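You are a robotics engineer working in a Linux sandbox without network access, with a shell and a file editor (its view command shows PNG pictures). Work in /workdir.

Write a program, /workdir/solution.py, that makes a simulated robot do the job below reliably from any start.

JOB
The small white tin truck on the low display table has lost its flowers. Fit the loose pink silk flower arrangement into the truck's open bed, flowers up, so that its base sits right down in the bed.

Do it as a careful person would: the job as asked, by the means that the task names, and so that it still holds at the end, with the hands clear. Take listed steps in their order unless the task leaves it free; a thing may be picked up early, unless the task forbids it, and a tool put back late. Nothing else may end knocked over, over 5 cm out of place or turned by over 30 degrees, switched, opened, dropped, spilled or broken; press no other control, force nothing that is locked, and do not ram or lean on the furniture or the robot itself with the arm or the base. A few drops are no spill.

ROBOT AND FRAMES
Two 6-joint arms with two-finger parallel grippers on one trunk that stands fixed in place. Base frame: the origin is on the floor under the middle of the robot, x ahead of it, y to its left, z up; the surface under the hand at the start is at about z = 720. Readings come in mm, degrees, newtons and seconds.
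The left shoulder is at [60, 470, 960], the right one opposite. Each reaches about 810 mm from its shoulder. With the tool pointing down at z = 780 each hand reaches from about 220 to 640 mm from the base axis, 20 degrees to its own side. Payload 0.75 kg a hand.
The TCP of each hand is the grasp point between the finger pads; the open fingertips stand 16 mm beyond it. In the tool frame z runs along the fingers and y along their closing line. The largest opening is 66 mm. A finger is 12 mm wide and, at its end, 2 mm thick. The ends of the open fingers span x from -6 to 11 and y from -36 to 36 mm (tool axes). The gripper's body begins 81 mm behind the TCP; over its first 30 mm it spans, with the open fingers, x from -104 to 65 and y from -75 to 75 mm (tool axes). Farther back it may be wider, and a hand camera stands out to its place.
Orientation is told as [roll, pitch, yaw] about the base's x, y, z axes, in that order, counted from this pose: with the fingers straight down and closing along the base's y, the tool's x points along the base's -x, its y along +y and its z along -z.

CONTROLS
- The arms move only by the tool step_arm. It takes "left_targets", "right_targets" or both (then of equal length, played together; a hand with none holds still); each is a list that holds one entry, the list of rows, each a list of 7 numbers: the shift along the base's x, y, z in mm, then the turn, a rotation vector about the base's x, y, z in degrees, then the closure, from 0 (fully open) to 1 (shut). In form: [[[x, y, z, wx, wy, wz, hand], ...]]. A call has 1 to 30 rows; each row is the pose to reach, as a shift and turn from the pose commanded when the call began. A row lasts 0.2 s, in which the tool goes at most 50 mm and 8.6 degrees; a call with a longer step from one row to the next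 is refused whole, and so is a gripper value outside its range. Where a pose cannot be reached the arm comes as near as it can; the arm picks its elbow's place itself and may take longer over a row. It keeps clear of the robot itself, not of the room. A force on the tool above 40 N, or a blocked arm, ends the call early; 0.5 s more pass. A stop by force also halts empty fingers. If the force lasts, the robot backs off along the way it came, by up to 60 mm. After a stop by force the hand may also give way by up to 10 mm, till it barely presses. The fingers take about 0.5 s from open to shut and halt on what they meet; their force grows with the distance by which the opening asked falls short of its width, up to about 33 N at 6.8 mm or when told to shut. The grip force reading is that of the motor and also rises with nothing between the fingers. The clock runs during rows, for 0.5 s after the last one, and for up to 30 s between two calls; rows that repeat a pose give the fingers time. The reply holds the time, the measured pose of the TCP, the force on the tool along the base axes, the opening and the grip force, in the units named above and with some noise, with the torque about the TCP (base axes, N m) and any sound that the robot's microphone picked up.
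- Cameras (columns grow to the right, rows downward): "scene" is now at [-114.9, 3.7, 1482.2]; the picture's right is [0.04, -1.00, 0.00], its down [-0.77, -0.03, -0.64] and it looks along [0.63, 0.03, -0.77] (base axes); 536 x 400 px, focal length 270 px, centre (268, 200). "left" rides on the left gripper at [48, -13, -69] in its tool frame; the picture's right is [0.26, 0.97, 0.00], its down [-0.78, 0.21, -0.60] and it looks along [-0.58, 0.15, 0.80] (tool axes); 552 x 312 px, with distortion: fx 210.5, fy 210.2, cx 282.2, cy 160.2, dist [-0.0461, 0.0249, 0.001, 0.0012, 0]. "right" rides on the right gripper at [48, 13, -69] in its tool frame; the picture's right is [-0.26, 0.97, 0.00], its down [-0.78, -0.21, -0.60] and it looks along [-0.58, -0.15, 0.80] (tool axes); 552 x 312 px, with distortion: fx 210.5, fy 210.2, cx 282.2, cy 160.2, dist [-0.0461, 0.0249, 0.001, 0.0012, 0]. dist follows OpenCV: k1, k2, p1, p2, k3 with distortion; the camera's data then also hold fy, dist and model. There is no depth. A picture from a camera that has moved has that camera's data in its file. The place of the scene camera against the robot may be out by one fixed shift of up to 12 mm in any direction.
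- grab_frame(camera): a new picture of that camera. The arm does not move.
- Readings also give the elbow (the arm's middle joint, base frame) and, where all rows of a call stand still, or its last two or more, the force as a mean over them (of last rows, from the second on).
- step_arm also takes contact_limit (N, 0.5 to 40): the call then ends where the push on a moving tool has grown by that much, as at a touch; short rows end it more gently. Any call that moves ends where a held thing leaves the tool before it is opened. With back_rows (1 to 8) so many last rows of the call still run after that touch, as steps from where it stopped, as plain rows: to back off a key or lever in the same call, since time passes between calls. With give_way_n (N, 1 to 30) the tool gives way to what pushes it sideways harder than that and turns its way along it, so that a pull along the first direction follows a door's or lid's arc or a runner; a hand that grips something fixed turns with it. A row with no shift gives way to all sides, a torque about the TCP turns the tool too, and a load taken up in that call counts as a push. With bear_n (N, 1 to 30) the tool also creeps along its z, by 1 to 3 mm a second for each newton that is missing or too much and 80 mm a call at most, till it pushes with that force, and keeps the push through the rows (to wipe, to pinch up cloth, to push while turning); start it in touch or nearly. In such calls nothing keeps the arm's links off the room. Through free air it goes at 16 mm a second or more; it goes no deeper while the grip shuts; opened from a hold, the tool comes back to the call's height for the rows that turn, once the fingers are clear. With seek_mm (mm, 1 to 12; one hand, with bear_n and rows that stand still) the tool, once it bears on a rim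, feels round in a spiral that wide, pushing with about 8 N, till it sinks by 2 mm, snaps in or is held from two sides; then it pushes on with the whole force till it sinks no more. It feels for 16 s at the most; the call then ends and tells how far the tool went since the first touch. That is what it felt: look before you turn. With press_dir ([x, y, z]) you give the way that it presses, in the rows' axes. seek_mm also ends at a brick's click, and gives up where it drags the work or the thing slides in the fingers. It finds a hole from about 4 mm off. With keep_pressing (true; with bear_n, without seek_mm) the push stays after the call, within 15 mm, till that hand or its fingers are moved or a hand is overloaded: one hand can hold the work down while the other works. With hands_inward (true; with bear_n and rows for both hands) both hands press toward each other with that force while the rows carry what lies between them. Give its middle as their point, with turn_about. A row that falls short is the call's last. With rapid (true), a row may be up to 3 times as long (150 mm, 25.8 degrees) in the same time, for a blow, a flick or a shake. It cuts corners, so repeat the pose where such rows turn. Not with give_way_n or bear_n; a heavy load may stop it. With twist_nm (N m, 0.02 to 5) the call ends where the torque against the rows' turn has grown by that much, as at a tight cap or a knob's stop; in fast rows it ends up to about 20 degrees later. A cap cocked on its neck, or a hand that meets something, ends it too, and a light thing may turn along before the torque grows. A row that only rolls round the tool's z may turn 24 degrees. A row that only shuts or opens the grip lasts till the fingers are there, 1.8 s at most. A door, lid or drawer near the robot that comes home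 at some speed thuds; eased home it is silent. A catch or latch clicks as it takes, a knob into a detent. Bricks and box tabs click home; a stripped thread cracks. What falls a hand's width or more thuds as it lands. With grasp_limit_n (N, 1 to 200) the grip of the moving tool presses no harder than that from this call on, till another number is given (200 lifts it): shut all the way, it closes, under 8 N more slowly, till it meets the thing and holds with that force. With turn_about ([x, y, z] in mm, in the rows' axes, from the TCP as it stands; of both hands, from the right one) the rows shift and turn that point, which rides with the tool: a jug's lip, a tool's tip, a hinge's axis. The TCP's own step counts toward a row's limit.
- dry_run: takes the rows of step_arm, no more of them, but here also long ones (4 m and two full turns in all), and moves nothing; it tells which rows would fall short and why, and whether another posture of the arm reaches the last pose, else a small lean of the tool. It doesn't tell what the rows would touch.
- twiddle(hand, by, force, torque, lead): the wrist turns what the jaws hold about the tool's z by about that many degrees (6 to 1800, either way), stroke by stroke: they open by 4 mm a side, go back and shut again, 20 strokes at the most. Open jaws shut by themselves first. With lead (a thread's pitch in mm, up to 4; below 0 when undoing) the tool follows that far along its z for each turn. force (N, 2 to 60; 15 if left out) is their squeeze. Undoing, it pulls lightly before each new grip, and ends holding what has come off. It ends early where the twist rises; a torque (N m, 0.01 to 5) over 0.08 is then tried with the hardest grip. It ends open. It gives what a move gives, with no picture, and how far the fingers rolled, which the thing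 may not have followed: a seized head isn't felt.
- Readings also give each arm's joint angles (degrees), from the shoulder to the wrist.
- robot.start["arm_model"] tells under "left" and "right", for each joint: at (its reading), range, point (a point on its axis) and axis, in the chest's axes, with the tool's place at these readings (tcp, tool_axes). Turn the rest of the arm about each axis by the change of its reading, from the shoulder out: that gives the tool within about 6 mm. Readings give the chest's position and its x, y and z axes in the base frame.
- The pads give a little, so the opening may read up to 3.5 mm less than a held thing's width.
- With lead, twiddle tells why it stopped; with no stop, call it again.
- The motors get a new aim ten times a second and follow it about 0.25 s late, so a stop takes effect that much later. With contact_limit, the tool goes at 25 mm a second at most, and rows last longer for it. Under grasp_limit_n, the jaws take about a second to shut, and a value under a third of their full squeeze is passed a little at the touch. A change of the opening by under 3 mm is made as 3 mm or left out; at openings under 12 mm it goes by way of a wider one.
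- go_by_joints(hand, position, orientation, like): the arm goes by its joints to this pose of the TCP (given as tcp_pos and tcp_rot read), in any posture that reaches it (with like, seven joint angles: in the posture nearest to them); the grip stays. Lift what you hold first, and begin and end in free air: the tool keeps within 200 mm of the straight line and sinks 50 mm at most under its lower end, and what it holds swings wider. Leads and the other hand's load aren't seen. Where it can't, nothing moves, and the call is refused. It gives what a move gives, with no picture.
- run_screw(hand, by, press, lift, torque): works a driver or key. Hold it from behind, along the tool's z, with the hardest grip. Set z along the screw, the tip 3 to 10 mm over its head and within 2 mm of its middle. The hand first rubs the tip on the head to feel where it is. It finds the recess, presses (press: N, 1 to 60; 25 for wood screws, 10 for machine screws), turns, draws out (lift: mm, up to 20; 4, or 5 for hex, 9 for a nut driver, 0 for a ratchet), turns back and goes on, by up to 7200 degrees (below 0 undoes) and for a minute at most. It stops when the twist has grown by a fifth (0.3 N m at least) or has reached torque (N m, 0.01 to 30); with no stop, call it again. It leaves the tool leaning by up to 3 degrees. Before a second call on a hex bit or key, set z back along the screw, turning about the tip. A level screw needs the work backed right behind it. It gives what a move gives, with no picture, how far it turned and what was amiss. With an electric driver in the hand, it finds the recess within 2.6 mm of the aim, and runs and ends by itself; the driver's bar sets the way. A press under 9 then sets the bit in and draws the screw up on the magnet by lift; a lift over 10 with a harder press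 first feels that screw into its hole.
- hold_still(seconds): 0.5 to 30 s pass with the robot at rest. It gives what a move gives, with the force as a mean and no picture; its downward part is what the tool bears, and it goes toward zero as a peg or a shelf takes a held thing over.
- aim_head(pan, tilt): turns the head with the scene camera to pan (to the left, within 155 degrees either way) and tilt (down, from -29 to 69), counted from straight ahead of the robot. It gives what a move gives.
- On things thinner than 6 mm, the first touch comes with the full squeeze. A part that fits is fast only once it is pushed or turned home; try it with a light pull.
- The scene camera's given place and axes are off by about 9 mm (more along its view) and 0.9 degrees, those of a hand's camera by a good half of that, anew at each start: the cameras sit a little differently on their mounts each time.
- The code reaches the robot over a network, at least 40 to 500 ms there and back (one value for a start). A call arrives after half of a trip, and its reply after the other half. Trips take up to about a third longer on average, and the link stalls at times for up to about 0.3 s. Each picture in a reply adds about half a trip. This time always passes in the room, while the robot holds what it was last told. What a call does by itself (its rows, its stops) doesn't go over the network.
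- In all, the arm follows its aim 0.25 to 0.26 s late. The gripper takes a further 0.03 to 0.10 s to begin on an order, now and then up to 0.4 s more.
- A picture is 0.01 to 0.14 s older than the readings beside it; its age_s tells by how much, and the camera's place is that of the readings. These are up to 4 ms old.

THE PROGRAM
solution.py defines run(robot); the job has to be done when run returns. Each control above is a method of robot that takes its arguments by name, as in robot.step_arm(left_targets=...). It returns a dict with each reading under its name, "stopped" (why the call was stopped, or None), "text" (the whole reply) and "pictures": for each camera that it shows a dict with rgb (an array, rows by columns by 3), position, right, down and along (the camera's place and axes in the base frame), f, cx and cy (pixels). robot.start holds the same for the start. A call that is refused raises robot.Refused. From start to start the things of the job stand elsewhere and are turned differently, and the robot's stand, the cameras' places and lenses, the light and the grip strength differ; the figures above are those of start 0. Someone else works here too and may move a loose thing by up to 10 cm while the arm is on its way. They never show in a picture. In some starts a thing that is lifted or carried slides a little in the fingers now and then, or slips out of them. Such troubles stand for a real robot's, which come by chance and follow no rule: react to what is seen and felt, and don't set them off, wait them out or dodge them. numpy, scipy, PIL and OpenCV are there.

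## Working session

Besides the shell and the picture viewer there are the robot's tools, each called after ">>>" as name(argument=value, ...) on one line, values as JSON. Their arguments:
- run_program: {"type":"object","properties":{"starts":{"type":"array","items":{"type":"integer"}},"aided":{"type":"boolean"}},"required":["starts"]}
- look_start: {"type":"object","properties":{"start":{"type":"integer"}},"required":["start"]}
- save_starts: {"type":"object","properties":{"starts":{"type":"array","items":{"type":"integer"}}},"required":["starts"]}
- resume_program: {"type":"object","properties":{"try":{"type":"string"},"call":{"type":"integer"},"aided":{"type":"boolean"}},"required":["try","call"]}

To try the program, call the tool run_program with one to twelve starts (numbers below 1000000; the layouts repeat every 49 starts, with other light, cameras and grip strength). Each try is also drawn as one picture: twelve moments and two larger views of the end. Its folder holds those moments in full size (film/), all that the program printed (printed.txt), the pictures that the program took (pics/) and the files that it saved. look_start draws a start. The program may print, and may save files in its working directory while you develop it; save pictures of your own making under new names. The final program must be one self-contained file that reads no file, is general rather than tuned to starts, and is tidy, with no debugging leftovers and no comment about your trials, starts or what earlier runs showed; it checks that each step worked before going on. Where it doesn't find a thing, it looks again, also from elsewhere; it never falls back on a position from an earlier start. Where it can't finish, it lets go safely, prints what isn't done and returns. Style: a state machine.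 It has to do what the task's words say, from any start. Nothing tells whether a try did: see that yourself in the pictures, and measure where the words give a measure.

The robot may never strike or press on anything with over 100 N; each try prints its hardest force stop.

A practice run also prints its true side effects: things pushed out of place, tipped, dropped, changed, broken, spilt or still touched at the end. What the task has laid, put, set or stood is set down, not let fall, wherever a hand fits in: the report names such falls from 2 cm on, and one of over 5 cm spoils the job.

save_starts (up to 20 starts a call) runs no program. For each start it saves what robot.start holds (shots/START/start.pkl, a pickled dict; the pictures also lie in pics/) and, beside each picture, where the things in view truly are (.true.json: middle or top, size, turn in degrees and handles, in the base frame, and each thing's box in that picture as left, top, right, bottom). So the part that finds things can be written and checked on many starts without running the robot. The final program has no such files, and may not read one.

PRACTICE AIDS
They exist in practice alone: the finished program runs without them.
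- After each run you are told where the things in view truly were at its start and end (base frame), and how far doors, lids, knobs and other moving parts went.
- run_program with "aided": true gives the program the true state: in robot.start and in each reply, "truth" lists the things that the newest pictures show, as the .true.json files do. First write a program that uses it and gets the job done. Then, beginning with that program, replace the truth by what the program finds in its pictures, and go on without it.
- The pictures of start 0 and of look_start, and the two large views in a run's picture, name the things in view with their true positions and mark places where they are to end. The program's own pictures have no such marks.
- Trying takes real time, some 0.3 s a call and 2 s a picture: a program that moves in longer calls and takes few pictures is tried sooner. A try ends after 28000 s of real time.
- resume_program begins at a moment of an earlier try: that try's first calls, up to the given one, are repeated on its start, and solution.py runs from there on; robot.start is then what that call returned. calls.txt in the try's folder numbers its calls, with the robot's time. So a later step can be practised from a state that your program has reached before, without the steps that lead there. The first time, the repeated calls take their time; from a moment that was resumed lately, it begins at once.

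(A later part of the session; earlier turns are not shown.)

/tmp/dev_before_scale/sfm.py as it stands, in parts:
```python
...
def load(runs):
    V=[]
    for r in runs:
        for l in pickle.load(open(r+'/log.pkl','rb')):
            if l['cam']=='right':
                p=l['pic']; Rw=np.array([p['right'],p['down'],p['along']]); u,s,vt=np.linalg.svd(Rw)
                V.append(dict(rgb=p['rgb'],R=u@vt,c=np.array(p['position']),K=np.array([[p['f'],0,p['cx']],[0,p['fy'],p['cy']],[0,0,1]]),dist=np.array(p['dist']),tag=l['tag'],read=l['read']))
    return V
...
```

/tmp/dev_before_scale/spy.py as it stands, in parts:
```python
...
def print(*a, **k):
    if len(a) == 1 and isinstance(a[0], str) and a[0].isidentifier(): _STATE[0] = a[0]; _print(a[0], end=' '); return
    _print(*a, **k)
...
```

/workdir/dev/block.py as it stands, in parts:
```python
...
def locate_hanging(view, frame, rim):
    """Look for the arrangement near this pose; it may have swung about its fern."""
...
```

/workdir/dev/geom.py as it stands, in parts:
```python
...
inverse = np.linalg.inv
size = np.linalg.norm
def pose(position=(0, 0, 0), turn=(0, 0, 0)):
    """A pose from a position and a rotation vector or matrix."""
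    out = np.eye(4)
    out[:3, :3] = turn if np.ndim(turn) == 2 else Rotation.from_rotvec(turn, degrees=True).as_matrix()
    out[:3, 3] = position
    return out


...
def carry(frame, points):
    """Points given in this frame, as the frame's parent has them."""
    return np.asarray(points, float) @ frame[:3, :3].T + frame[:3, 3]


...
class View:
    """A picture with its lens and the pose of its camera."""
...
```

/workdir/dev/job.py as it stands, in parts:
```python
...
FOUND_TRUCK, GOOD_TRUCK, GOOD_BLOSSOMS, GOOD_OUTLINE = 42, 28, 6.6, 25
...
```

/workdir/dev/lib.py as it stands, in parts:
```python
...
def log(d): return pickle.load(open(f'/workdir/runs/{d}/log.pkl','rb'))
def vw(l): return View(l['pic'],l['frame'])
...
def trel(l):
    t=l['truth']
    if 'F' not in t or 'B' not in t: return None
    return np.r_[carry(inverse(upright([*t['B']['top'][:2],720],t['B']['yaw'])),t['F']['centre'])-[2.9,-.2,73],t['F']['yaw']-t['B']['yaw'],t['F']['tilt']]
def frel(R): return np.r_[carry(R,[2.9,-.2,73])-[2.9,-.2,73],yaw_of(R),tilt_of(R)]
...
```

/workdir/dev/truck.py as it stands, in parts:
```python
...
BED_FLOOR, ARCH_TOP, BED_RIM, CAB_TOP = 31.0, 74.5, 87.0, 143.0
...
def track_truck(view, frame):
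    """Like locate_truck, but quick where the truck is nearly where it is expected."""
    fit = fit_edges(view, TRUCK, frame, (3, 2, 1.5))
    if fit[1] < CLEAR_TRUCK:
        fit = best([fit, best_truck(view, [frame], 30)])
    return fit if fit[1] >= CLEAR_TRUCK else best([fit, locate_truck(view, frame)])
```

View /workdir/runs/058_start194/film.png

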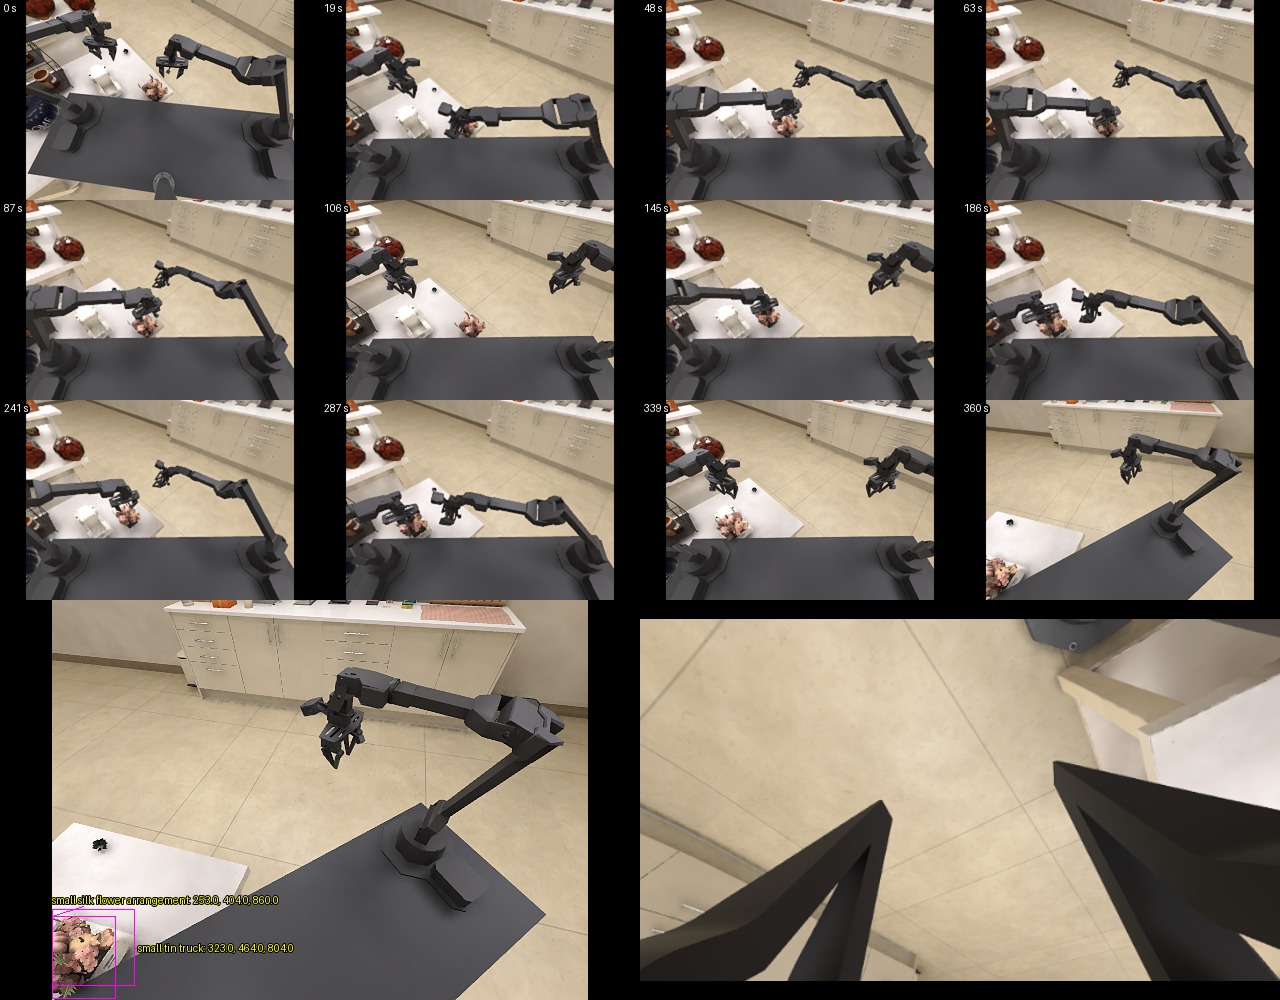

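```bash
cd /workdir/dev; cat mont.py; cat block.py; cat flow.py | cut -c1-200
```

```text
import sys,pickle,numpy as np,cv2
def mont(ims,cols,out,tags=None):
    h=max(i.shape[0] for i in ims);w=max(i.shape[1] for i in ims)
    rows=(len(ims)+cols-1)//cols
    W=np.zeros((rows*h,cols*w,3),np.uint8)
    for k,i in enumerate(ims):
        i=np.ascontiguousarray(i)
        if i.ndim==2: i=np.dstack([i]*3)
        if tags: cv2.putText(i,str(tags[k]),(4,16),0,0.55,(0,255,255),2)
        W[k//cols*h:k//cols*h+i.shape[0],k%cols*w:k%cols*w+i.shape[1]]=i
    cv2.imwrite(out,W[:,:,::-1])
if __name__=='__main__':
    L=pickle.load(open(sys.argv[1]+'/log.pkl','rb'))
    idx=[i for i,l in enumerate(L) if l['cam']!='scene']
    if len(sys.argv)>2: idx=eval(sys.argv[2])
    mont([L[i]['pic']['rgb'][::-1,::-1].copy() for i in idx],int(sys.argv[3]) if len(sys.argv)>3 else 4,'/tmp/a.png',[f"{i} {L[i]['tag']}" for i in idx])


# ---------------------------------------------------------------- the arrangement, seen from the side

def block_outline(half_length, half_width):
    """Each side's bottom edge and upright edges, where just one of the two faces that meet there shows."""
    chains = []
    for quarter in range(4):
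        side = upright(np.zeros(3), 90 * quarter)
        out, half = (half_width, half_length) if quarter % 2 else (half_length, half_width)
        face, left, under = side[:3, 0], side[:3, 1], -side[:3, 2]
        bottom = carry(side, [(out, half - 5, 0), (out, 5 - half, 0)])
        chains += [(STEP, face, under, bottom), (STEP, under, face, bottom[::-1]),
                   (STEP, face, -left, carry(side, [(out, -half, 4), (out, -half, 40)])),
                   (STEP, face, left, carry(side, [(out, half, 40), (out, half, 4)]))]
    return Edges(chains, 3)


BLOCK_OUTLINE = block_outline(53.4, 35.6)
FALLEN_TILT = 73.0                  # how far over it is when it lies on its side
OUTLINE_WEIGHT = 0.3                # what an edge point counts for beside a blossom


def fit_block(view, dots, frame, rim):
    """Refine the arrangement's pose by its blossoms and by its block's outline above the rim's height."""
    for reach in (2.5, 2, 1.5, 1.2):
        outline_misfit, _ = match_edges(view, BLOCK_OUTLINE, frame, reach, lowest=rim + 4)
        places, pixels = match_blossoms(view, dots, frame, reach)
        misfit = lambda f: np.r_[(view.project(carry(f, places)) - pixels).ravel(), OUTLINE_WEIGHT * outline_misfit(f)]
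        frame = adjust(frame, FLOWER_MIDDLE, misfit, [10, 10, 10, 4, 4, 4], 0.25 * reach)
    return frame, blossom_score(view, dots, frame) + 0.03 * agreement(outline_misfit(frame))


def slide_blossoms(view, dots, guesses, reach):
    """Slide each guessed pose over the picture to where most blossoms fall on dots; best first."""
    ranked = []
    for frame in guesses:
        pixels = view.project(carry(frame, facing_blossoms(view, frame)))
        shifts = (dots - pixels[:, None]).reshape(-1, 2)
        shifts = shifts[size(shifts, axis=1) < reach]
        if len(shifts):
            kinship = np.exp(-(size(shifts - shifts[:, None], axis=2) / 1.6) ** 2)
            votes = kinship.sum(1)
            ranked.append((votes.max(), frame, pixels.mean(0), kinship[votes.argmax()] @ shifts / votes.max()))
    ranked.sort(key=lambda entry: -entry[0])
    return (view.slid(frame, FLOWER_MIDDLE, pixel, shift) for _, frame, pixel, shift in ranked)


def locate_hanging(view, frame, rim):
    """Look for the arrangement near this pose; it may have swung about its fern."""
    dots = find_dots(view, carry(frame, FLOWER_MIDDLE))
    sight = carry(frame, FLOWER_MIDDLE) - view.eye
    turns = itertools.product((-3, 0, 3), (-3, 0, 3, 6, 9, 12), (-6, -3, 0, 3, 6))
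    guesses = (shifted(frame @ pose(FERN, turn) @ pose(-FERN), farther * sight)
               for turn in turns for farther in (-0.03, 0, 0.03))
    slid = itertools.islice(slide_blossoms(view, dots, guesses, 25), 12)
    return best(fit_block(view, dots, guess, rim) for guess in slid)


def tipped(angle):
    """The block's pose over the middle of its long bottom edge, tipped by that angle toward x."""
    return pose(turn=(0, angle, 0)) @ upright([-BLOCK[1] / 2, 0, 0], 90)


def locate_fallen(view, near, table):
    """The block's pose if it lies on its side with the flowers near that place, and its score."""
    guesses = (upright([*near[:2], table], yaw) @ pose([-80, 0, rise]) @ tipped(FALLEN_TILT)
               for yaw in range(0, 360, 6) for rise in (0, 10, 20, 30))
    slid = itertools.islice(slide_edges(view, BLOCK_OUTLINE, guesses, 60), 20)
    fits = (fit_edges(view, BLOCK_OUTLINE, frame, (5, 4, 3, 2, 1.5)) for frame in slid)
    return best((frame, score) for frame, score in fits if -8 < carry(frame, [0, -BLOCK[1] / 2, 0])[2] - table < 22)


# ---------------------------------------------------------------- the flower arrangement
# Its frame: origin under the middle of the block, x along the block toward the end that has no flowers.

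BLOCK = np.array([107.0, 72.0, 59.0])
FLOWER_MIDDLE = np.array([-12.0, 0.0, 99.0])
# Dark dots on the blossoms (their centres, and gaps between petals): the place of each, and the way it faces.
BLOSSOMS = np.array([
    [-79.7, -0.5, 93.4, -0.8, -0.2, 0.6], [-73.2, 0.5, 115.9, -0.1, 0.8, -0.6],
    [-73.1, -11.0, 105.8, -0.7, -0.1, 0.7], [-71.9, -22.5, 104.8, -0.5, -0.8, 0.4],
    [-71.5, -30.4, 86.9, -0.5, -0.8, 0.4], [-71.2, -44.6, 78.7, -0.7, -0.2, 0.7],
    [-70.1, -17.3, 111.3, -0.3, 0.4, 0.9], [-70.0, 39.8, 82.8, -0.8, 0.3, 0.5],
    [-69.2, -23.0, 94.7, -0.5, -0.7, 0.5], [-68.0, 13.8, 93.6, -0.2, 0.8, 0.5],
    [-67.9, -50.5, 81.2, -0.5, -0.7, 0.5], [-66.2, 3.6, 108.8, -0.1, 0.5, 0.8],
    [-61.2, -27.1, 105.0, 0.2, -0.8, 0.5], [-60.2, -44.9, 59.2, -0.5, -0.7, 0.5],
    [-59.6, -54.0, 80.5, -0.5, -0.7, 0.6], [-59.1, 37.8, 90.3, 0.2, 0.7, 0.7],
    [-57.1, -43.1, 88.2, -0.5, -0.2, 0.9], [-55.4, -19.0, 105.9, -0.1, -0.2, 1.0],
    [-53.6, 49.7, 84.7, -0.1, 0.8, 0.6], [-50.6, -36.7, 90.7, -0.2, -0.3, 0.9],
    [-50.0, -1.2, 109.0, 0.1, -0.2, 1.0], [-47.9, -11.4, 109.4, -0.2, 0.1, 1.0],
    [-47.3, -25.1, 103.5, 0.1, -0.5, 0.8], [-45.0, -50.5, 72.6, 0.6, -0.8, 0.1],
    [-39.2, 42.3, 89.0, -0.4, 0.0, 0.9], [-33.1, 28.7, 104.6, -0.2, -0.1, 1.0],
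    [-20.5, 28.1, 109.5, -0.4, 0.0, 0.9], [-20.3, -46.5, 85.5, -0.5, -0.8, 0.3],
    [-19.9, 69.2, 87.0, 0.0, 0.9, 0.4], [-18.1, 41.0, 104.3, -0.1, 0.3, 1.0],
    [-13.0, -42.8, 96.6, -0.2, -0.2, 0.9], [-4.8, -56.2, 83.3, 0.3, -0.9, 0.4],
    [0.1, -49.5, 93.9, 0.6, -0.6, 0.6], [2.2, -37.4, 95.6, 0.2, -0.7, 0.7],
    [3.7, 45.3, 103.4, 0.9, 0.2, 0.2], [12.0, -46.3, 94.5, 0.1, -0.6, 0.8],
    [12.3, -63.0, 74.3, -0.7, -0.6, 0.5], [13.8, -53.1, 88.3, 0.1, -0.5, 0.9],
    [20.6, -64.6, 84.6, 0.6, -0.8, 0.3], [21.5, 42.7, 95.4, 0.0, 0.5, 0.9],
    [22.7, -49.7, 98.8, -0.7, -0.4, 0.5], [23.6, -60.6, 65.9, -0.5, -0.9, -0.2],
    [29.4, 30.3, 102.5, 0.3, 0.3, 0.9], [29.9, -59.3, 81.9, 0.2, -0.8, 0.5],
    [33.4, -45.3, 90.2, 0.4, 0.1, 0.9], [34.5, -68.5, 63.5, -0.7, -0.5, 0.5],
    [39.1, -50.7, 67.5, 0.9, -0.3, 0.3], [39.5, 38.9, 102.4, 0.2, 0.0, 1.0],
    [43.5, 48.7, 93.2, 0.4, 0.7, 0.6], [43.5, 23.1, 96.7, 0.8, -0.3, 0.5],
    [50.7, 34.8, 94.5, 0.5, -0.1, 0.9], [51.3, 37.7, 78.5, 0.9, -0.1, 0.3],
])


def find_dots(view, near):
    """Pixels of small dark red spots with lighter petals all round, as large as they would be near that place."""
    radius = np.clip(2.6 * view.focal / max(view.depth(near), 1), 2.4, 7)
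    green = blur(view.rgb[..., 1], max(0.5, 0.22 * radius))
    dip = blur(green, 0.5 * radius) - green
    tint = blur(view.rgb, 0.3 * radius)
    peaks = (dip == cv2.dilate(dip, np.ones((3, 3)))) & (dip > 0.015 * green) & (tint[..., 0] > 1.15 * tint[..., 1])
    rows, cols = np.nonzero(peaks[1:-1, 1:-1])
    pixels = np.c_[cols, rows] + 1.0
    for axis, step in enumerate(np.eye(2)):
        before, here, after = (sample(dip, pixels.round() + k * step) for k in (-1, 0, 1))
        pixels[:, axis] += np.clip(0.5 * (before - after) / (before - 2 * here + after - 1e-6), -0.49, 0.49)
    angles = np.arange(16) * np.pi / 8
    ring = sample(green, pixels[:, None] + radius * np.c_[np.cos(angles), np.sin(angles)])
    centre = sample(green, pixels)
    rise = ring.min(1) - centre
    return pixels[(rise > 0.03 * (centre + 15)) & (rise > 0.25 * (np.median(ring, 1) - centre))]


def facing_blossoms(view, frame):
    places = carry(frame, BLOSSOMS[:, :3])
    facing = (unit(view.eye - places) * unit(BLOSSOMS[:, 3:] @ frame[:3, :3].T)).sum(1) > 0.35
    return BLOSSOMS[facing & view.shows(view.project(places), 4) & (view.depth(places) > 30), :3]


def match_blossoms(view, dots, frame, gate):
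    places = facing_blossoms(view, frame)
    if not len(places) or not len(dots):
        return places[:0], dots[:0]
    gaps = size(view.project(carry(frame, places))[:, None] - dots, axis=2)
    near = gaps.min(1) < gate
    return places[near], dots[gaps.argmin(1)[near]]


def blossom_score(view, dots, frame):
    """How well the blossoms agree with the dots: about 1 for each."""
    places, pixels = match_blossoms(view, dots, frame, 1.2)
    return np.exp(-(size(view.project(carry(frame, places)) - pixels, axis=1) / 0.9) ** 2).sum()


def fit_blossoms(view, dots, frame):
    """Refine the arrangement's pose; also gives its score."""
    for gate in (4, 3, 2, 1.5, 1.2):
        places, pixels = match_blossoms(view, dots, frame, gate)
        if len(places) < 4:
            return frame, 0.0
        frame = adjust(frame, FLOWER_MIDDLE, lambda f: (view.project(carry(f, places)) - pixels).ravel(),
                       [12, 12, 12, 4, 4, 4], 0.3 * gate)
    return frame, blossom_score(view, dots, frame)


def locate_flowers(view, near, reach):
    """The pose of the upright arrangement whose flowers lie within reach of that place, and its score."""
    dots = find_dots(view, near)
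    dots = dots[size(view.at_height(dots, near[2]) - near, axis=1) < reach + 90] if len(dots) else dots
    if len(dots) < 6:
        return None, 0.0
    rays, bins, guesses = view.rays(dots), np.arange(-reach, reach + 1, 1.5), []
    for yaw, rise in itertools.product(range(0, 360, 4), (-14, 0, 14)):
        frame = upright(near + [0, 0, rise], yaw) @ pose(-FLOWER_MIDDLE)
        places = carry(frame, BLOSSOMS[:, :3])
        places = places[(unit(view.eye - places) * (BLOSSOMS[:, 3:] @ frame[:3, :3].T)).sum(1) > 0.5]
        hits = view.eye + rays * ((places[:, None, 2:] - view.eye[2]) / np.minimum(rays[:, 2:], -1e-3))
        shifts = (hits - places[:, None])[..., :2].reshape(-1, 2)
        votes = blur(np.histogram2d(*shifts.T, bins=(bins, bins))[0], 1.2)
        peak = np.unravel_index(votes.argmax(), votes.shape)
        guesses.append((votes.max(), shifted(frame, [*(bins[list(peak)] + 0.75), 0])))
    guesses.sort(key=lambda guess: -guess[0])
    return best(fit_blossoms(view, dots, frame) for _, frame in guesses[:12])


def search_flowers(view, table):
    """The place within the arms' reach where the picture is most densely pink, if there is one."""
    white = np.median(view.rgb[view.grey >= np.percentile(view.grey, 85)], axis=0)
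    red, green, blue = np.moveaxis(np.log(blur(view.rgb, 0.8) / white + 0.05), -1, 0)
    pink = (red - green > 0.13) & (red - green < 0.55) & (green - blue < 0.7 * (red - green)) & (red > -1.6)
    places = np.moveaxis(np.mgrid[150:750:6, -750:750:6, :1], 0, -1)[:, :, 0] + [0, 0, table + 90]
    pixels = view.project(places)
    density = blur(sample(pink.astype(np.float32), pixels) * view.shows(pixels) * (view.depth(places) > 30), 6)
    density[size(places[..., :2], axis=2) > 750] = 0
    return places.reshape(-1, 3)[density.argmax()] if density.max() > 0.38 else None
```

```bash
cd /workdir/dev; python3 - <<'E'
from lib import *
L=log('058_start194')
ims=[cv2.resize(L[i]['pic']['rgb'],None,fx=1.3,fy=1.3) for i in (17,18,19,20,21,38)]
im=np.vstack([np.hstack(ims[i:i+2]) for i in (0,2,4)])
cv2.imwrite('/tmp/a.png',im[...,::-1])
for i in (17,18,19,20,21,38): print(i, L[i]['frame'][:3,3].round(), size(L[i]['frame'][:3,3]-L[i]['truth']['F']['centre']).round())
E
```

```text
17 [267. 116. 931.] 290.0
18 [267. 116. 931.] 296.0
19 [324.  75. 958.] 348.0
20 [228. 128. 963.] 294.0
21 [193. 131. 953.] 296.0
38 [324.  78. 955.] 343.0
```

View /tmp/a.png

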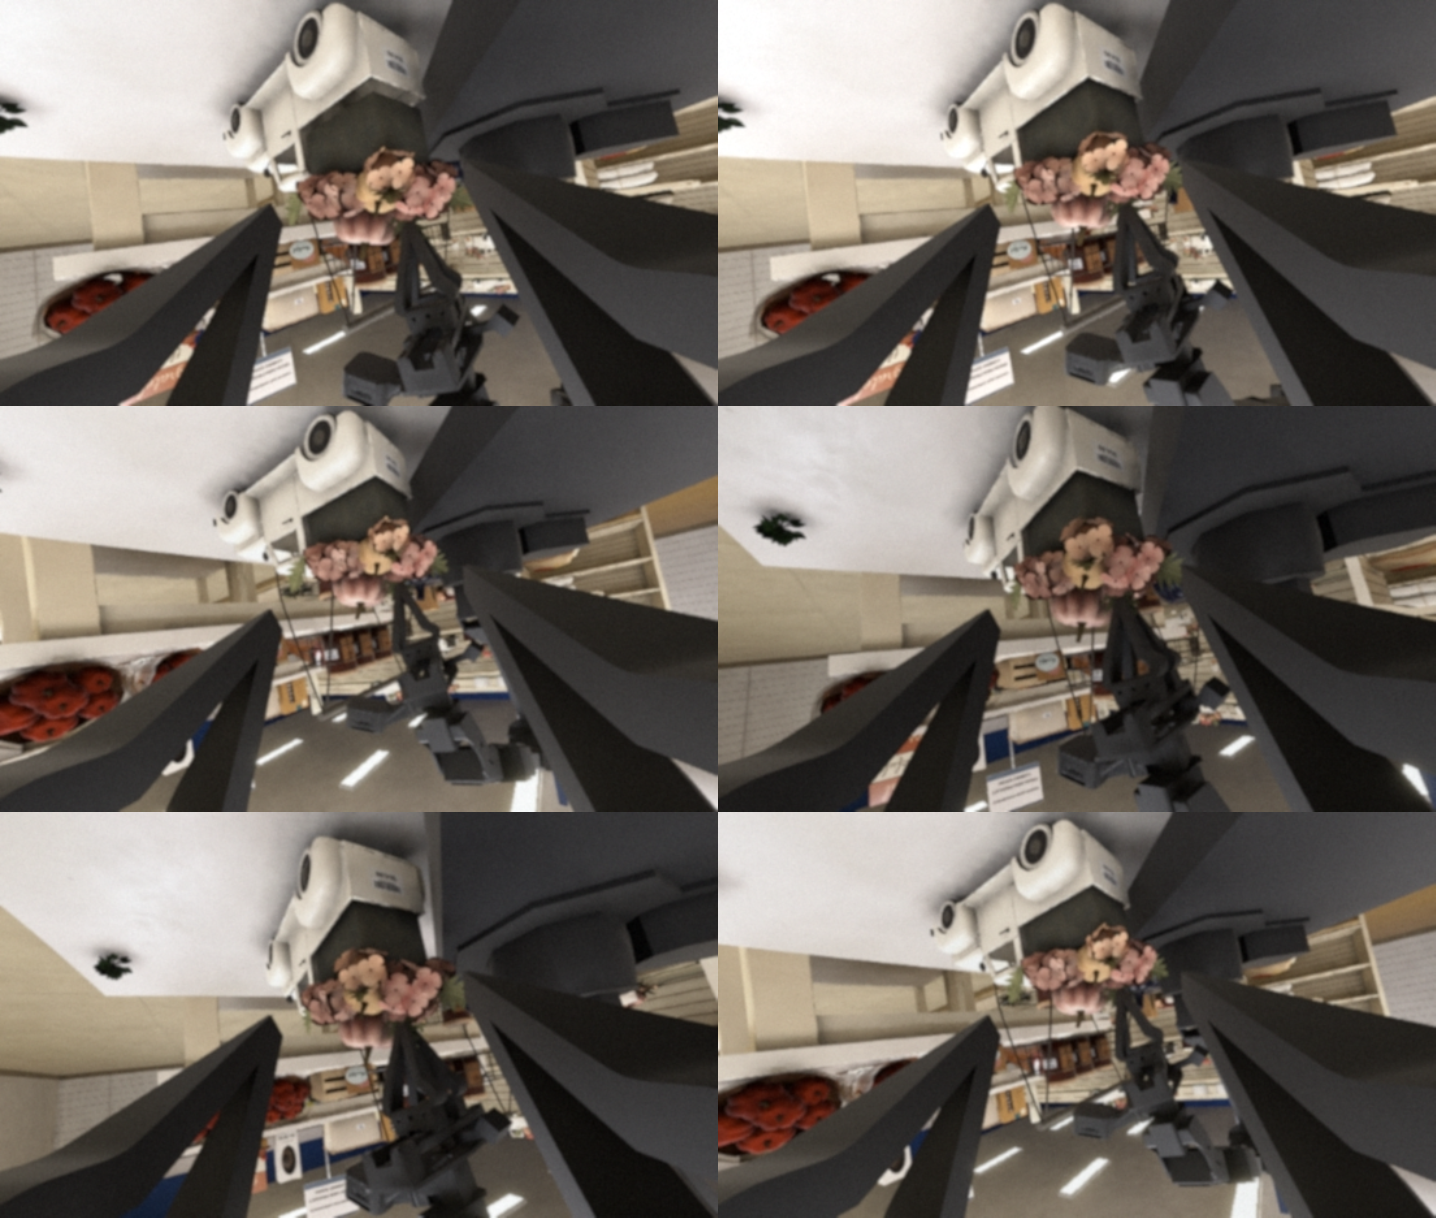

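```bash
cd /workdir/runs; ls | sed 's/_.*//' | uniq -c | tail -22 | tr '\n' ' '; python3 - <<'E'
import glob,re,numpy as np
R=[]
for d in sorted(glob.glob('0[3-5]*_start*')):
    try: t=open(d+'/trace.txt').read()
    except: continue
    H=[max(map(float,re.findall(r'H(\S+)',m))) for m in re.findall(r'#\d+r T\d+((?: H[\d.]+)+)',t)]
    if len(H)>3: R.append((np.median(H),min(H),d,len(H),t.count('UNSEEN')))
R.sort()
print(len(R)); 
for r in R[:22]: print('%.1f %.1f'%r[:2],*r[2:])
print(np.percentile([r[0] for r in R],[10,25,50,75,90]))
E
```

```text
      8 037      12 038       8 039       8 040       8 041      10 042      12 043      12 044       1 045       1 046       8 047       8 048       1 049       1 050       1 051       1 052       1 053       1 054       1 055       1 056      12 057       2 058 98
3.4 2.4 039_start17 59 9
6.5 4.6 058_start194 19 2
6.7 5.9 038_start15 19 0
7.0 3.4 041_start6 28 1
7.2 4.4 038_start19 25 0
7.3 3.6 038_start6 51 1
7.4 4.8 039_start6 23 0
7.4 6.2 038_start47 13 0
7.7 5.1 034_start2 71 0
7.8 5.0 038_start7 22 0
8.0 5.0 043_start98 24 0
8.0 4.9 037_start2 16 0
8.1 4.9 039_start35 16 0
8.2 6.3 035_start65 46 0
8.3 5.0 044_start130 43 0
8.5 5.9 043_start107 13 0
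8.5 7.7 041_start7 19 0
8.7 5.7 042_start20 21 0
8.8 5.9 039_start26 14 0
8.8 6.8 044_start116 18 0
8.8 6.8 058_start96 19 0
8.9 6.7 034_start4 51 0
[ 7.905  9.025 10.375 12.875 13.93 ]
```

```bash
cd /workdir/dev; cat geom.py edge.py truck.py | cut -c1-130
```

```text
"""Fit the silk flower arrangement into the tin truck's bed.

The hand cameras locate the truck by its edges and the arrangement by the dark centres of its blossoms. The
arrangement is held by its upright fern. If the left hand can't take it into the bed from where it stands, it is
first moved along the table. Its block is a press fit between the wheel arches: guided by the right hand's camera,
the left hand tips it in between them, levels and lowers it, and then presses it home.
"""
import itertools
from collections import Counter, namedtuple

import cv2
import numpy as np
from numpy.lib.stride_tricks import sliding_window_view
from scipy.interpolate import interp1d
from scipy.ndimage import gaussian_filter1d, map_coordinates
from scipy.spatial.transform import Rotation


# ---------------------------------------------------------------- poses (4 x 4, mm, degrees)

inverse = np.linalg.inv
size = np.linalg.norm


def pose(position=(0, 0, 0), turn=(0, 0, 0)):
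    """A pose from a position and a rotation vector or matrix."""
    out = np.eye(4)
    out[:3, :3] = turn if np.ndim(turn) == 2 else Rotation.from_rotvec(turn, degrees=True).as_matrix()
    out[:3, 3] = position
    return out


def upright(position, yaw):
    return pose(position, (0, 0, yaw))


def carry(frame, points):
    """Points given in this frame, as the frame's parent has them."""
    return np.asarray(points, float) @ frame[:3, :3].T + frame[:3, 3]


def shifted(frame, shift):
    return pose(shift) @ frame


def raised(frame, height):
    return shifted(frame, [0, 0, height])


def turned(frame, turn):
    """The pose turned about its own origin by a rotation matrix in the base's axes."""
    return pose(frame[:3, 3], turn @ frame[:3, :3])


def step_between(start, goal):
    """The shift and the rotation vector from one pose to another, as six numbers."""
    turn = Rotation.from_matrix(goal[:3, :3] @ start[:3, :3].T)
    return np.r_[goal[:3, 3] - start[:3, 3], turn.as_rotvec(degrees=True)]


def wrapped(angle):
    return (angle + 180) % 360 - 180


def yaw_of(frame):
    return np.degrees(np.arctan2(frame[1, 0] - frame[0, 1], frame[0, 0] + frame[1, 1]))


def tilt_of(frame):
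    return np.degrees(np.arccos(np.clip(frame[2, 2], -1, 1)))


def unit(vectors):
    return vectors / np.maximum(np.linalg.norm(vectors, axis=-1, keepdims=True), 1e-9)


# ---------------------------------------------------------------- pictures

class View:
    """A picture with its lens and the pose of its camera."""

    def __init__(self, picture, frame=None):
        self.rgb = np.asarray(picture["rgb"], np.float32)
        self.grey = self.rgb.mean(2)
        self.log_grey = np.log(self.grey + 20)
        self.focal = picture["f"]
        self.lens = np.array([[self.focal, 0, picture["cx"]],
                              [0, picture.get("fy", self.focal), picture["cy"]], [0, 0, 1]])
        self.dist = np.array(picture.get("dist", np.zeros(5)), float)
        if frame is None:
            axes = np.array([picture["right"], picture["down"], picture["along"]]).T
            frame = pose(picture["position"], Rotation.from_matrix(axes).as_matrix())
        self.frame = frame
        self.eye = frame[:3, 3]

    def depth(self, points):
        return (points - self.eye) @ self.frame[:3, 2]

    def project(self, points):
        local = (points - self.eye) @ self.frame[:3, :3]
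        x, y = np.moveaxis(np.clip(local[..., :2] / np.maximum(local[..., 2:], 1), -2, 2), -1, 0)
        k1, k2, p1, p2, k3 = self.dist
        r2 = x * x + y * y
        gain = 1 + r2 * (k1 + r2 * (k2 + r2 * k3))
        flat = np.stack([x * gain + 2 * p1 * x * y + p2 * (r2 + 2 * x * x),
                         y * gain + 2 * p2 * x * y + p1 * (r2 + 2 * y * y)], -1)
        return flat * self.lens.diagonal()[:2] + self.lens[:2, 2]

    def rays(self, pixels):
        flat = cv2.undistortPoints(np.reshape(pixels, (-1, 1, 2)).astype(float), self.lens, self.dist)[:, 0]
        return np.c_[flat, np.ones(len(flat))] @ self.frame[:3, :3].T

    def at_height(self, pixels, height):
        """Where the rays through these pixels come down to that height."""
        rays = self.rays(pixels)
        return self.eye + rays * ((height - self.eye[2]) / np.minimum(rays[:, 2:], -1e-3))

    def slid(self, frame, point, pixel, shift):
        """The pose moved across the picture by that many pixels, at the depth of this point of it."""
        before, after = self.rays([pixel, pixel + shift])
        return shifted(frame, (after - before) * self.depth(carry(frame, point)))

    def shows(self, pixels, margin=2):
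        limit = np.array(self.rgb.shape[1::-1]) - 1 - margin
        return ((pixels >= margin) & (pixels <= limit)).all(-1)


def sample(image, pixels):
    return map_coordinates(image, np.moveaxis(pixels[..., ::-1], -1, 0), order=1, mode="nearest")


def blur(image, sigma):
    return cv2.GaussianBlur(image, (0, 0), sigma)


def slopes(image, sigma):
    return [cv2.Sobel(blur(image, sigma), cv2.CV_32F, *way) / 8 for way in ((1, 0), (0, 1))]


def adjust(frame, pivot, misfit, spread, scale):
    """Robustly move a pose so that misfit(pose), in pixels, gets small; spread is how far it may be off."""
    about = frame @ pose(pivot)
    moved = lambda step: about @ pose(step[:3], step[3:]) @ pose(-pivot)
    step = np.zeros(6)
    for _ in range(4):
        error = misfit(moved(step))
        slope = np.array([misfit(moved(step + 0.01 * way)) - error for way in np.eye(6)]).T / 0.01
        weight = 1 / (scale ** 2 + error ** 2)
        stiffness = 1 / np.square(spread)
        step = step - np.linalg.solve(slope.T * weight @ slope + np.diag(stiffness),
                                      slope.T * weight @ error + stiffness * step)
    return moved(step)


def best(fits):
    """The (pose, score) pair with the highest score."""
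    return max(fits, key=lambda fit: fit[1], default=(None, 0.0))


# ---------------------------------------------------------------- edge models

# Kinds of edge: lighter on the left of the way it runs; a thin dark line; any change.
STEP, SEAM, CORNER = range(3)


class Edges:
    """Points on a thing's edges. One shows if its face looks at the camera and the face behind it doesn't."""

    def __init__(self, chains, spacing):
        rows = []
        for kind, face, behind, corners in chains:
            corners = np.array(corners, float)
            for a, b in zip(corners[:-1], corners[1:]):
                count = max(1, round(size(b - a) / spacing))
                shares = (np.arange(count) + 0.5) / count
                rows += [[kind, *(a + share * (b - a)), *unit(b - a), *face, *behind] for share in shares]
        rows = np.array(rows)
        self.kinds = rows[:, 0].astype(int)
        self.points, self.tangents, self.faces, self.behind = np.split(rows[:, 1:], 4, axis=1)

    def seen(self, view, frame):
        """The indices of the points that show, their pixels, and the step to the left of each edge."""
        sight = unit(carry(inverse(frame), view.eye) - self.points)
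        points = carry(frame, self.points)
        pixels, normals = across(view, points, self.tangents @ frame[:3, :3].T)
        shown = (((sight * self.faces).sum(1) > 0.25) & ((sight * self.behind).sum(1) <= 0)
                 & (np.abs((sight * self.tangents).sum(1)) < 0.95) & (view.depth(points) > 30) & view.shows(pixels, 4))
        return np.flatnonzero(shown), pixels[shown], normals[shown]


def across(view, points, tangents):
    """The pixels of points on lines, and the unit step to the left of each line in the picture."""
    pixels = view.project(points)
    way = unit(view.project(points + tangents) - pixels)
    return pixels, np.stack([way[..., 1], -way[..., 0]], -1)


def snap(view, kinds, pixels, normals, reach):
    """The pixel near each of these where the picture has that kind of edge, and whether it is distinct."""
    steps = np.arange(-reach - 3, reach + 3.01, 0.5)
    line = pixels[:, None] + steps[:, None] * normals[:, None]
    along = normals[:, None, ::-1] * [1, -1]
    profile = sum(sample(view.grey, line + k * along) for k in (-1.2, 0, 1.2)) / 3
    rise = gaussian_filter1d(profile, 1.2, order=1) * 6
    dip = gaussian_filter1d(profile - profile.mean(1, keepdims=True), 1.8, order=2) * 16
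    response = np.choose(kinds[:, None], [rise, dip, np.abs(rise)])[:, 5:-5]
    steps = steps[5:-5]
    before, here, after = response[:, :-2], response[:, 1:-1], response[:, 2:]
    peaks = np.where((here >= before) & (here > after), here, 0)
    top = np.arange(len(pixels)), (peaks * np.exp(-0.5 * (steps[1:-1] / reach) ** 2)).argmax(1)
    between = 0.25 * (before - after)[top] / np.minimum((before - 2 * here + after)[top], -1e-6)
    offset = steps[1:-1][top[1]] + np.clip(between, -0.25, 0.25)
    return pixels + normals * offset[:, None], peaks[top] > 4


def match_edges(view, edges, frame, reach, lowest=0):
    """A function that gives a pose's misfit to the edges found near this pose, and how many should show."""
    index, pixels, normals = edges.seen(view, frame)
    found, distinct = snap(view, edges.kinds[index], pixels, normals, reach)
    distinct &= carry(frame, edges.points[index])[:, 2] > lowest
    points, found, normals = edges.points[index[distinct]], found[distinct], normals[distinct]
    return lambda f: ((view.project(carry(f, points)) - found) * normals).sum(1), len(index)


def agreement(error):
    return np.exp(-(error / 0.7) ** 2).sum()


def fit_edges(view, edges, frame, reaches):
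    """Refine a thing's pose; also gives how many more of its edge points agree than would by chance."""
    for reach in reaches:
        misfit, count = match_edges(view, edges, frame, reach)
        frame = adjust(frame, edges.points.mean(0), misfit, [10, 10, 10, 3, 3, 3], 0.3 * reach)
    return frame, agreement(misfit(frame)) - 0.35 * count


def slide_edges(view, edges, guesses, reach):
    """Slide each guessed pose over the picture to where its edges run the picture's way; best first."""
    stride, spread = 2, 1.6
    gx, gy = slopes(view.grey, 0.7)
    strength = blur(gx * gx + gy * gy, spread) + 2
    field = blur(np.dstack([gx * gx - gy * gy, 2 * gx * gy]), spread) / strength[..., None]
    field = np.pad(field, ((reach, reach), (reach, reach), (0, 0))).astype(np.float32)
    windows = sliding_window_view(field, (2 * reach + 1, 2 * reach + 1), (0, 1))[..., ::stride, ::stride]
    ranked = []
    for frame in guesses:
        index, pixels, normals = edges.seen(view, frame)
        if len(index) < 20:
            continue
        ways = np.c_[normals[:, 0] ** 2 - normals[:, 1] ** 2, 2 * normals.prod(1)]
        cols, rows = pixels.round().astype(int).T
        votes = np.tensordot(ways.astype(np.float32), windows[rows, cols], 2) / np.sqrt(len(index))
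        shift = np.array(np.unravel_index(votes.argmax(), votes.shape))[::-1] * stride - reach
        ranked.append((votes.max(), frame, pixels.mean(0), shift))
    ranked.sort(key=lambda entry: -entry[0])
    return (view.slid(frame, edges.points.mean(0), pixel, shift) for _, frame, pixel, shift in ranked)


# ---------------------------------------------------------------- the truck
# Its frame: origin on the table under the middle of the bed, x toward the cab.

BED_FLOOR, ARCH_TOP, BED_RIM, CAB_TOP = 31.0, 74.5, 87.0, 143.0
REAR_AXLE = -8.7
TRUCK_MIDDLE = np.array([50.0, 0.0, 70.0])
UP, RIGHT, REAR, NONE = (0, 0, 1), (0, -1, 0), (-1, 0, 0), (0, 0, 0)


def wheel(x):
    angles = np.radians(np.arange(60, -241, -25))
    return np.c_[x + 18 * np.cos(angles), np.full(len(angles), -60), 27 + 18 * np.sin(angles)]


def with_left_side(chains):
    mirror = np.array([1, -1, 1])
    return [(kind, face * side, NONE, (corners * side)[::side[1]])
            for kind, face, corners in chains for side in (np.abs(mirror), mirror)]


TRUCK_MARKS = with_left_side([
    (STEP, UP, [(42, -39.6, 86.7), (-56.7, -39.6, 86.7), (-56.7, 0, 86.7)]),           # rim
    (STEP, RIGHT, wheel(REAR_AXLE)), (STEP, RIGHT, wheel(177.6)),
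    (STEP, RIGHT, [(120, -39.5, 97.8), (69, -39.5, 97.8)]),                             # window
    (STEP, RIGHT, [(67.9, -42, 100), (67.9, -42, 135.1), (112, -42, 135.1)]),
    (SEAM, RIGHT, [(57.9, -42, 34), (57.9, -42, 83)]),                                  # door
    (SEAM, RIGHT, [(134, -42, 60), (134, -42, 94)]),
    (SEAM, RIGHT, [(75, -43.4, 84.3), (88, -43.4, 84.3)]),
    (SEAM, RIGHT, [(152, -38.7, 82.4), (198, -38.7, 82.4)]),                            # hood
    (STEP, RIGHT, [(40, -61.7, 24.6), (135, -61.7, 24.6)]),                             # running board
    (SEAM, REAR, [(56.7, 0, 135.5), (56.7, -38, 135.5)]),                               # cab
    (CORNER, REAR, [(56.7, -41.8, 93), (56.7, -41.8, 130)]),
    (STEP, REAR, [(-59.3, 0, 70.1), (-59.3, -15, 70.1), (-59.3, -15, 61.5)]),           # price label
    (SEAM, REAR, [(-59.3, 0, 54.1), (-59.3, -11, 54.1)]),
    (STEP, REAR, [(-59.3, 0, 27), (-59.3, -40, 27)]),                                   # tailgate
    (CORNER, REAR, [(-59.3, -42.3, 45), (-59.3, -42.3, 83)]),
])
TRUCK_TOP = with_left_side([
    (CORNER, UP, [(-45, -62, 53), (28, -62, 53)]), (CORNER, UP, [(148, -62, 53), (212, -62, 53)]),   # fenders
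    (CORNER, UP, [(60, 0, 143), (60, -40, 143), (117, -40, 143), (117, 0, 143)]),                    # roof
])
TRUCK = Edges(TRUCK_MARKS, 4)
TRUCK_ROUGHLY = Edges(TRUCK_MARKS + TRUCK_TOP, 12)
CLEAR_TRUCK = 70                    # a score that makes a wider search needless


def best_truck(view, guesses, reach):
    slid = itertools.islice(slide_edges(view, TRUCK_ROUGHLY, guesses, reach), 10)
    frame, _ = best(fit_edges(view, TRUCK, guess, (4, 3, 2, 1.5)) for guess in slid)
    return (None, 0.0) if frame is None else fit_edges(view, TRUCK, frame, (2, 1.5))


def search_truck(view, table):
    """Look for the truck in the whole picture, wherever an arm could reach it."""
    height, width = view.grey.shape
    pixels = np.mgrid[20:width:40, 20:height:40].reshape(2, -1).T
    places = view.at_height(pixels, table + TRUCK_MIDDLE[2])
    places = places[(places[:, 0] > 200) & (size(places[:, :2], axis=1) < 750)]
    guesses = (upright(place, yaw) @ pose(-TRUCK_MIDDLE) for place in places for yaw in range(-180, 180, 9))
    return best_truck(view, guesses, 22)


def locate_truck(view, frame):
    """Look for the truck near this pose."""
    middle = carry(frame, TRUCK_MIDDLE)
    sight = middle - view.eye
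    guesses = (pose(middle + farther * sight, roll * unit(sight)) @ upright(np.zeros(3), yaw) @ pose(-middle) @ frame
               for farther in (-0.1, -0.05, 0, 0.05, 0.1) for roll in (-5, 0, 5) for yaw in (-10, -5, 0, 5, 10))
    return best_truck(view, guesses, 48)


def track_truck(view, frame):
    """Like locate_truck, but quick where the truck is nearly where it is expected."""
    fit = fit_edges(view, TRUCK, frame, (3, 2, 1.5))
    if fit[1] < CLEAR_TRUCK:
        fit = best([fit, best_truck(view, [frame], 30)])
    return fit if fit[1] >= CLEAR_TRUCK else best([fit, locate_truck(view, frame)])
```

```bash
cd /workdir/dev; cat > tsoft.py <<'E'
import sys; sys.path.insert(0,'/workdir/dev')
from lib import *
import glob
from multiprocessing import Pool
runs='039_start17 058_start194 038_start15 041_start6 038_start19 038_start6 039_start6 038_start47 038_start7 043_start98 044_start130 043_start107 058_start96 057_start131 057_start133'.split()
def data(d):
    out=[]
    for i,l in enumerate(log(d)):
        j=l['job']
        if l['cam']=='right' and l['tag'] in ('align','enter','tip_in','lean','wedge','lower') and trel(l) is not None and j['grip'] is not None:
            v=vw(l); T,s=track_truck(v,j['truck_for']['right'])
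            if s<GOOD_TRUCK: continue
            guess=inverse(j['truck_for']['left'])@j['tools']['left']@inverse(j['grip'])
            out.append(dict(d=d,i=i,pic=l['pic'],frame=l['frame'],T=T,guess=guess,true=trel(l),ts=s))
    return out[:22]
if __name__=='__main__':
    with Pool(2) as P: D=sum(P.map(data,runs,1),[])
    pickle.dump(D,open('soft.pkl','wb')); print(len(D))
E
python3 tsoft.py; cat > tsoft2.py <<'E'
import sys; sys.path.insert(0,'/workdir/dev')
from lib import *
import lib
from multiprocessing import Pool
D=pickle.load(open('soft.pkl','rb'))
if len(sys.argv)>1: exec(open(sys.argv[1]).read(),vars(lib)); locate_hanging=lib.locate_hanging
def one(k):
    x=D[k]; v=View(x['pic'],x['frame']); T=x['T']
    F,s=locate_hanging(v,T@x['guess'],carry(T,[0,0,BED_RIM])[2])
    if F is None: return s,np.full(5,99.),0
    e=frel(inverse(T)@F)-x['true']
    _,s0=locate_hanging(v,T@pose([0,70,15])@x['guess'],carry(T,[0,0,BED_RIM])[2])
    return s,e,s0
if __name__=='__main__':
    with Pool(2) as P: R=P.map(one,range(len(D)),4)
    S=np.array([r[0] for r in R]); E=np.array([r[1] for r in R]); S0=np.array([r[2] for r in R]); N=np.array([x['d'] for x in D])
    for d in dict.fromkeys(N):
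        m=N==d; print(d,m.sum(),'score %.1f min %.1f'%(np.median(S[m]),S[m].min()),'wrong max %.1f'%S0[m].max(),'med err',np.median(np.abs(E[m]),0).round(1),'bad',(size(E[m,:3],axis=1)>4).sum())
    for a,b in ((0,4),(4,5),(5,6),(6,7),(7,9),(9,99)):
        m=(S>=a)&(S<b)
        if m.any(): print(a,b,m.sum(),'rms',np.sqrt((E[m]**2).mean(0)).round(1),'bad',(size(E[m,:3],axis=1)>4).sum(), 'wrong n',((S0>=a)&(S0<b)).sum())
E
time python3 tsoft2.py
```

```text
267
039_start17 22 score 13.5 min 2.6 wrong max 4.8 med err [0.6 0.5 0.9 0.6 0.5] bad 4
058_start194 19 score 6.5 min 4.6 wrong max 3.9 med err [0.6 0.9 0.5 0.2 0.4] bad 2
038_start15 18 score 10.6 min 8.7 wrong max 4.8 med err [1.  0.7 1.  0.3 0.4] bad 1
041_start6 22 score 9.6 min 6.5 wrong max 4.4 med err [0.5 0.7 0.9 0.3 0.4] bad 1
038_start19 20 score 9.7 min 7.8 wrong max 4.7 med err [0.6 1.5 1.  0.2 0.4] bad 1
038_start6 22 score 10.4 min 8.4 wrong max 4.2 med err [0.6 0.7 0.6 0.4 0.3] bad 0
039_start6 21 score 10.6 min 8.1 wrong max 4.6 med err [0.5 0.7 0.7 0.2 0.5] bad 0
038_start47 12 score 10.0 min 8.1 wrong max 4.0 med err [0.7 0.9 0.5 0.2 0.3] bad 0
038_start7 20 score 12.2 min 7.3 wrong max 5.0 med err [0.7 0.9 1.1 0.3 0.3] bad 1
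043_start98 19 score 8.4 min 7.0 wrong max 4.0 med err [1.1 1.1 1.  0.2 0.5] bad 1
044_start130 22 score 8.4 min 5.0 wrong max 4.2 med err [0.6 1.1 0.9 0.4 0.4] bad 1
043_start107 10 score 8.6 min 5.9 wrong max 3.7 med err [0.7 0.7 0.5 0.3 0.3] bad 0
058_start96 18 score 8.8 min 6.8 wrong max 4.4 med err [0.7 1.3 0.3 0.1 0.5] bad 0
057_start131 12 score 13.7 min 12.3 wrong max 5.1 med err [1.2 1.6 1.9 0.3 0.4] bad 2
057_start133 10 score 13.2 min 10.7 wrong max 4.8 med err [0.8 1.2 1.5 0.4 0.4] bad 0
0 4 4 rms [64.6 21.  13.5  6.   6.8] bad 4 wrong n 227
4 5 3 rms [0.8 1.  0.3 0.1 0.3] bad 0 wrong n 37
5 6 6 rms [1.4 2.  1.3 0.5 0.8] bad 2 wrong n 3
6 7 13 rms [1.2 1.5 1.  0.3 0.6] bad 1 wrong n 0
7 9 68 rms [0.9 1.2 1.1 0.4 0.6] bad 1 wrong n 0
9 99 173 rms [1.  1.3 1.4 0.4 0.5] bad 6 wrong n 0
real	3m37.389s
user	7m5.103s
sys	0m1.082s
```

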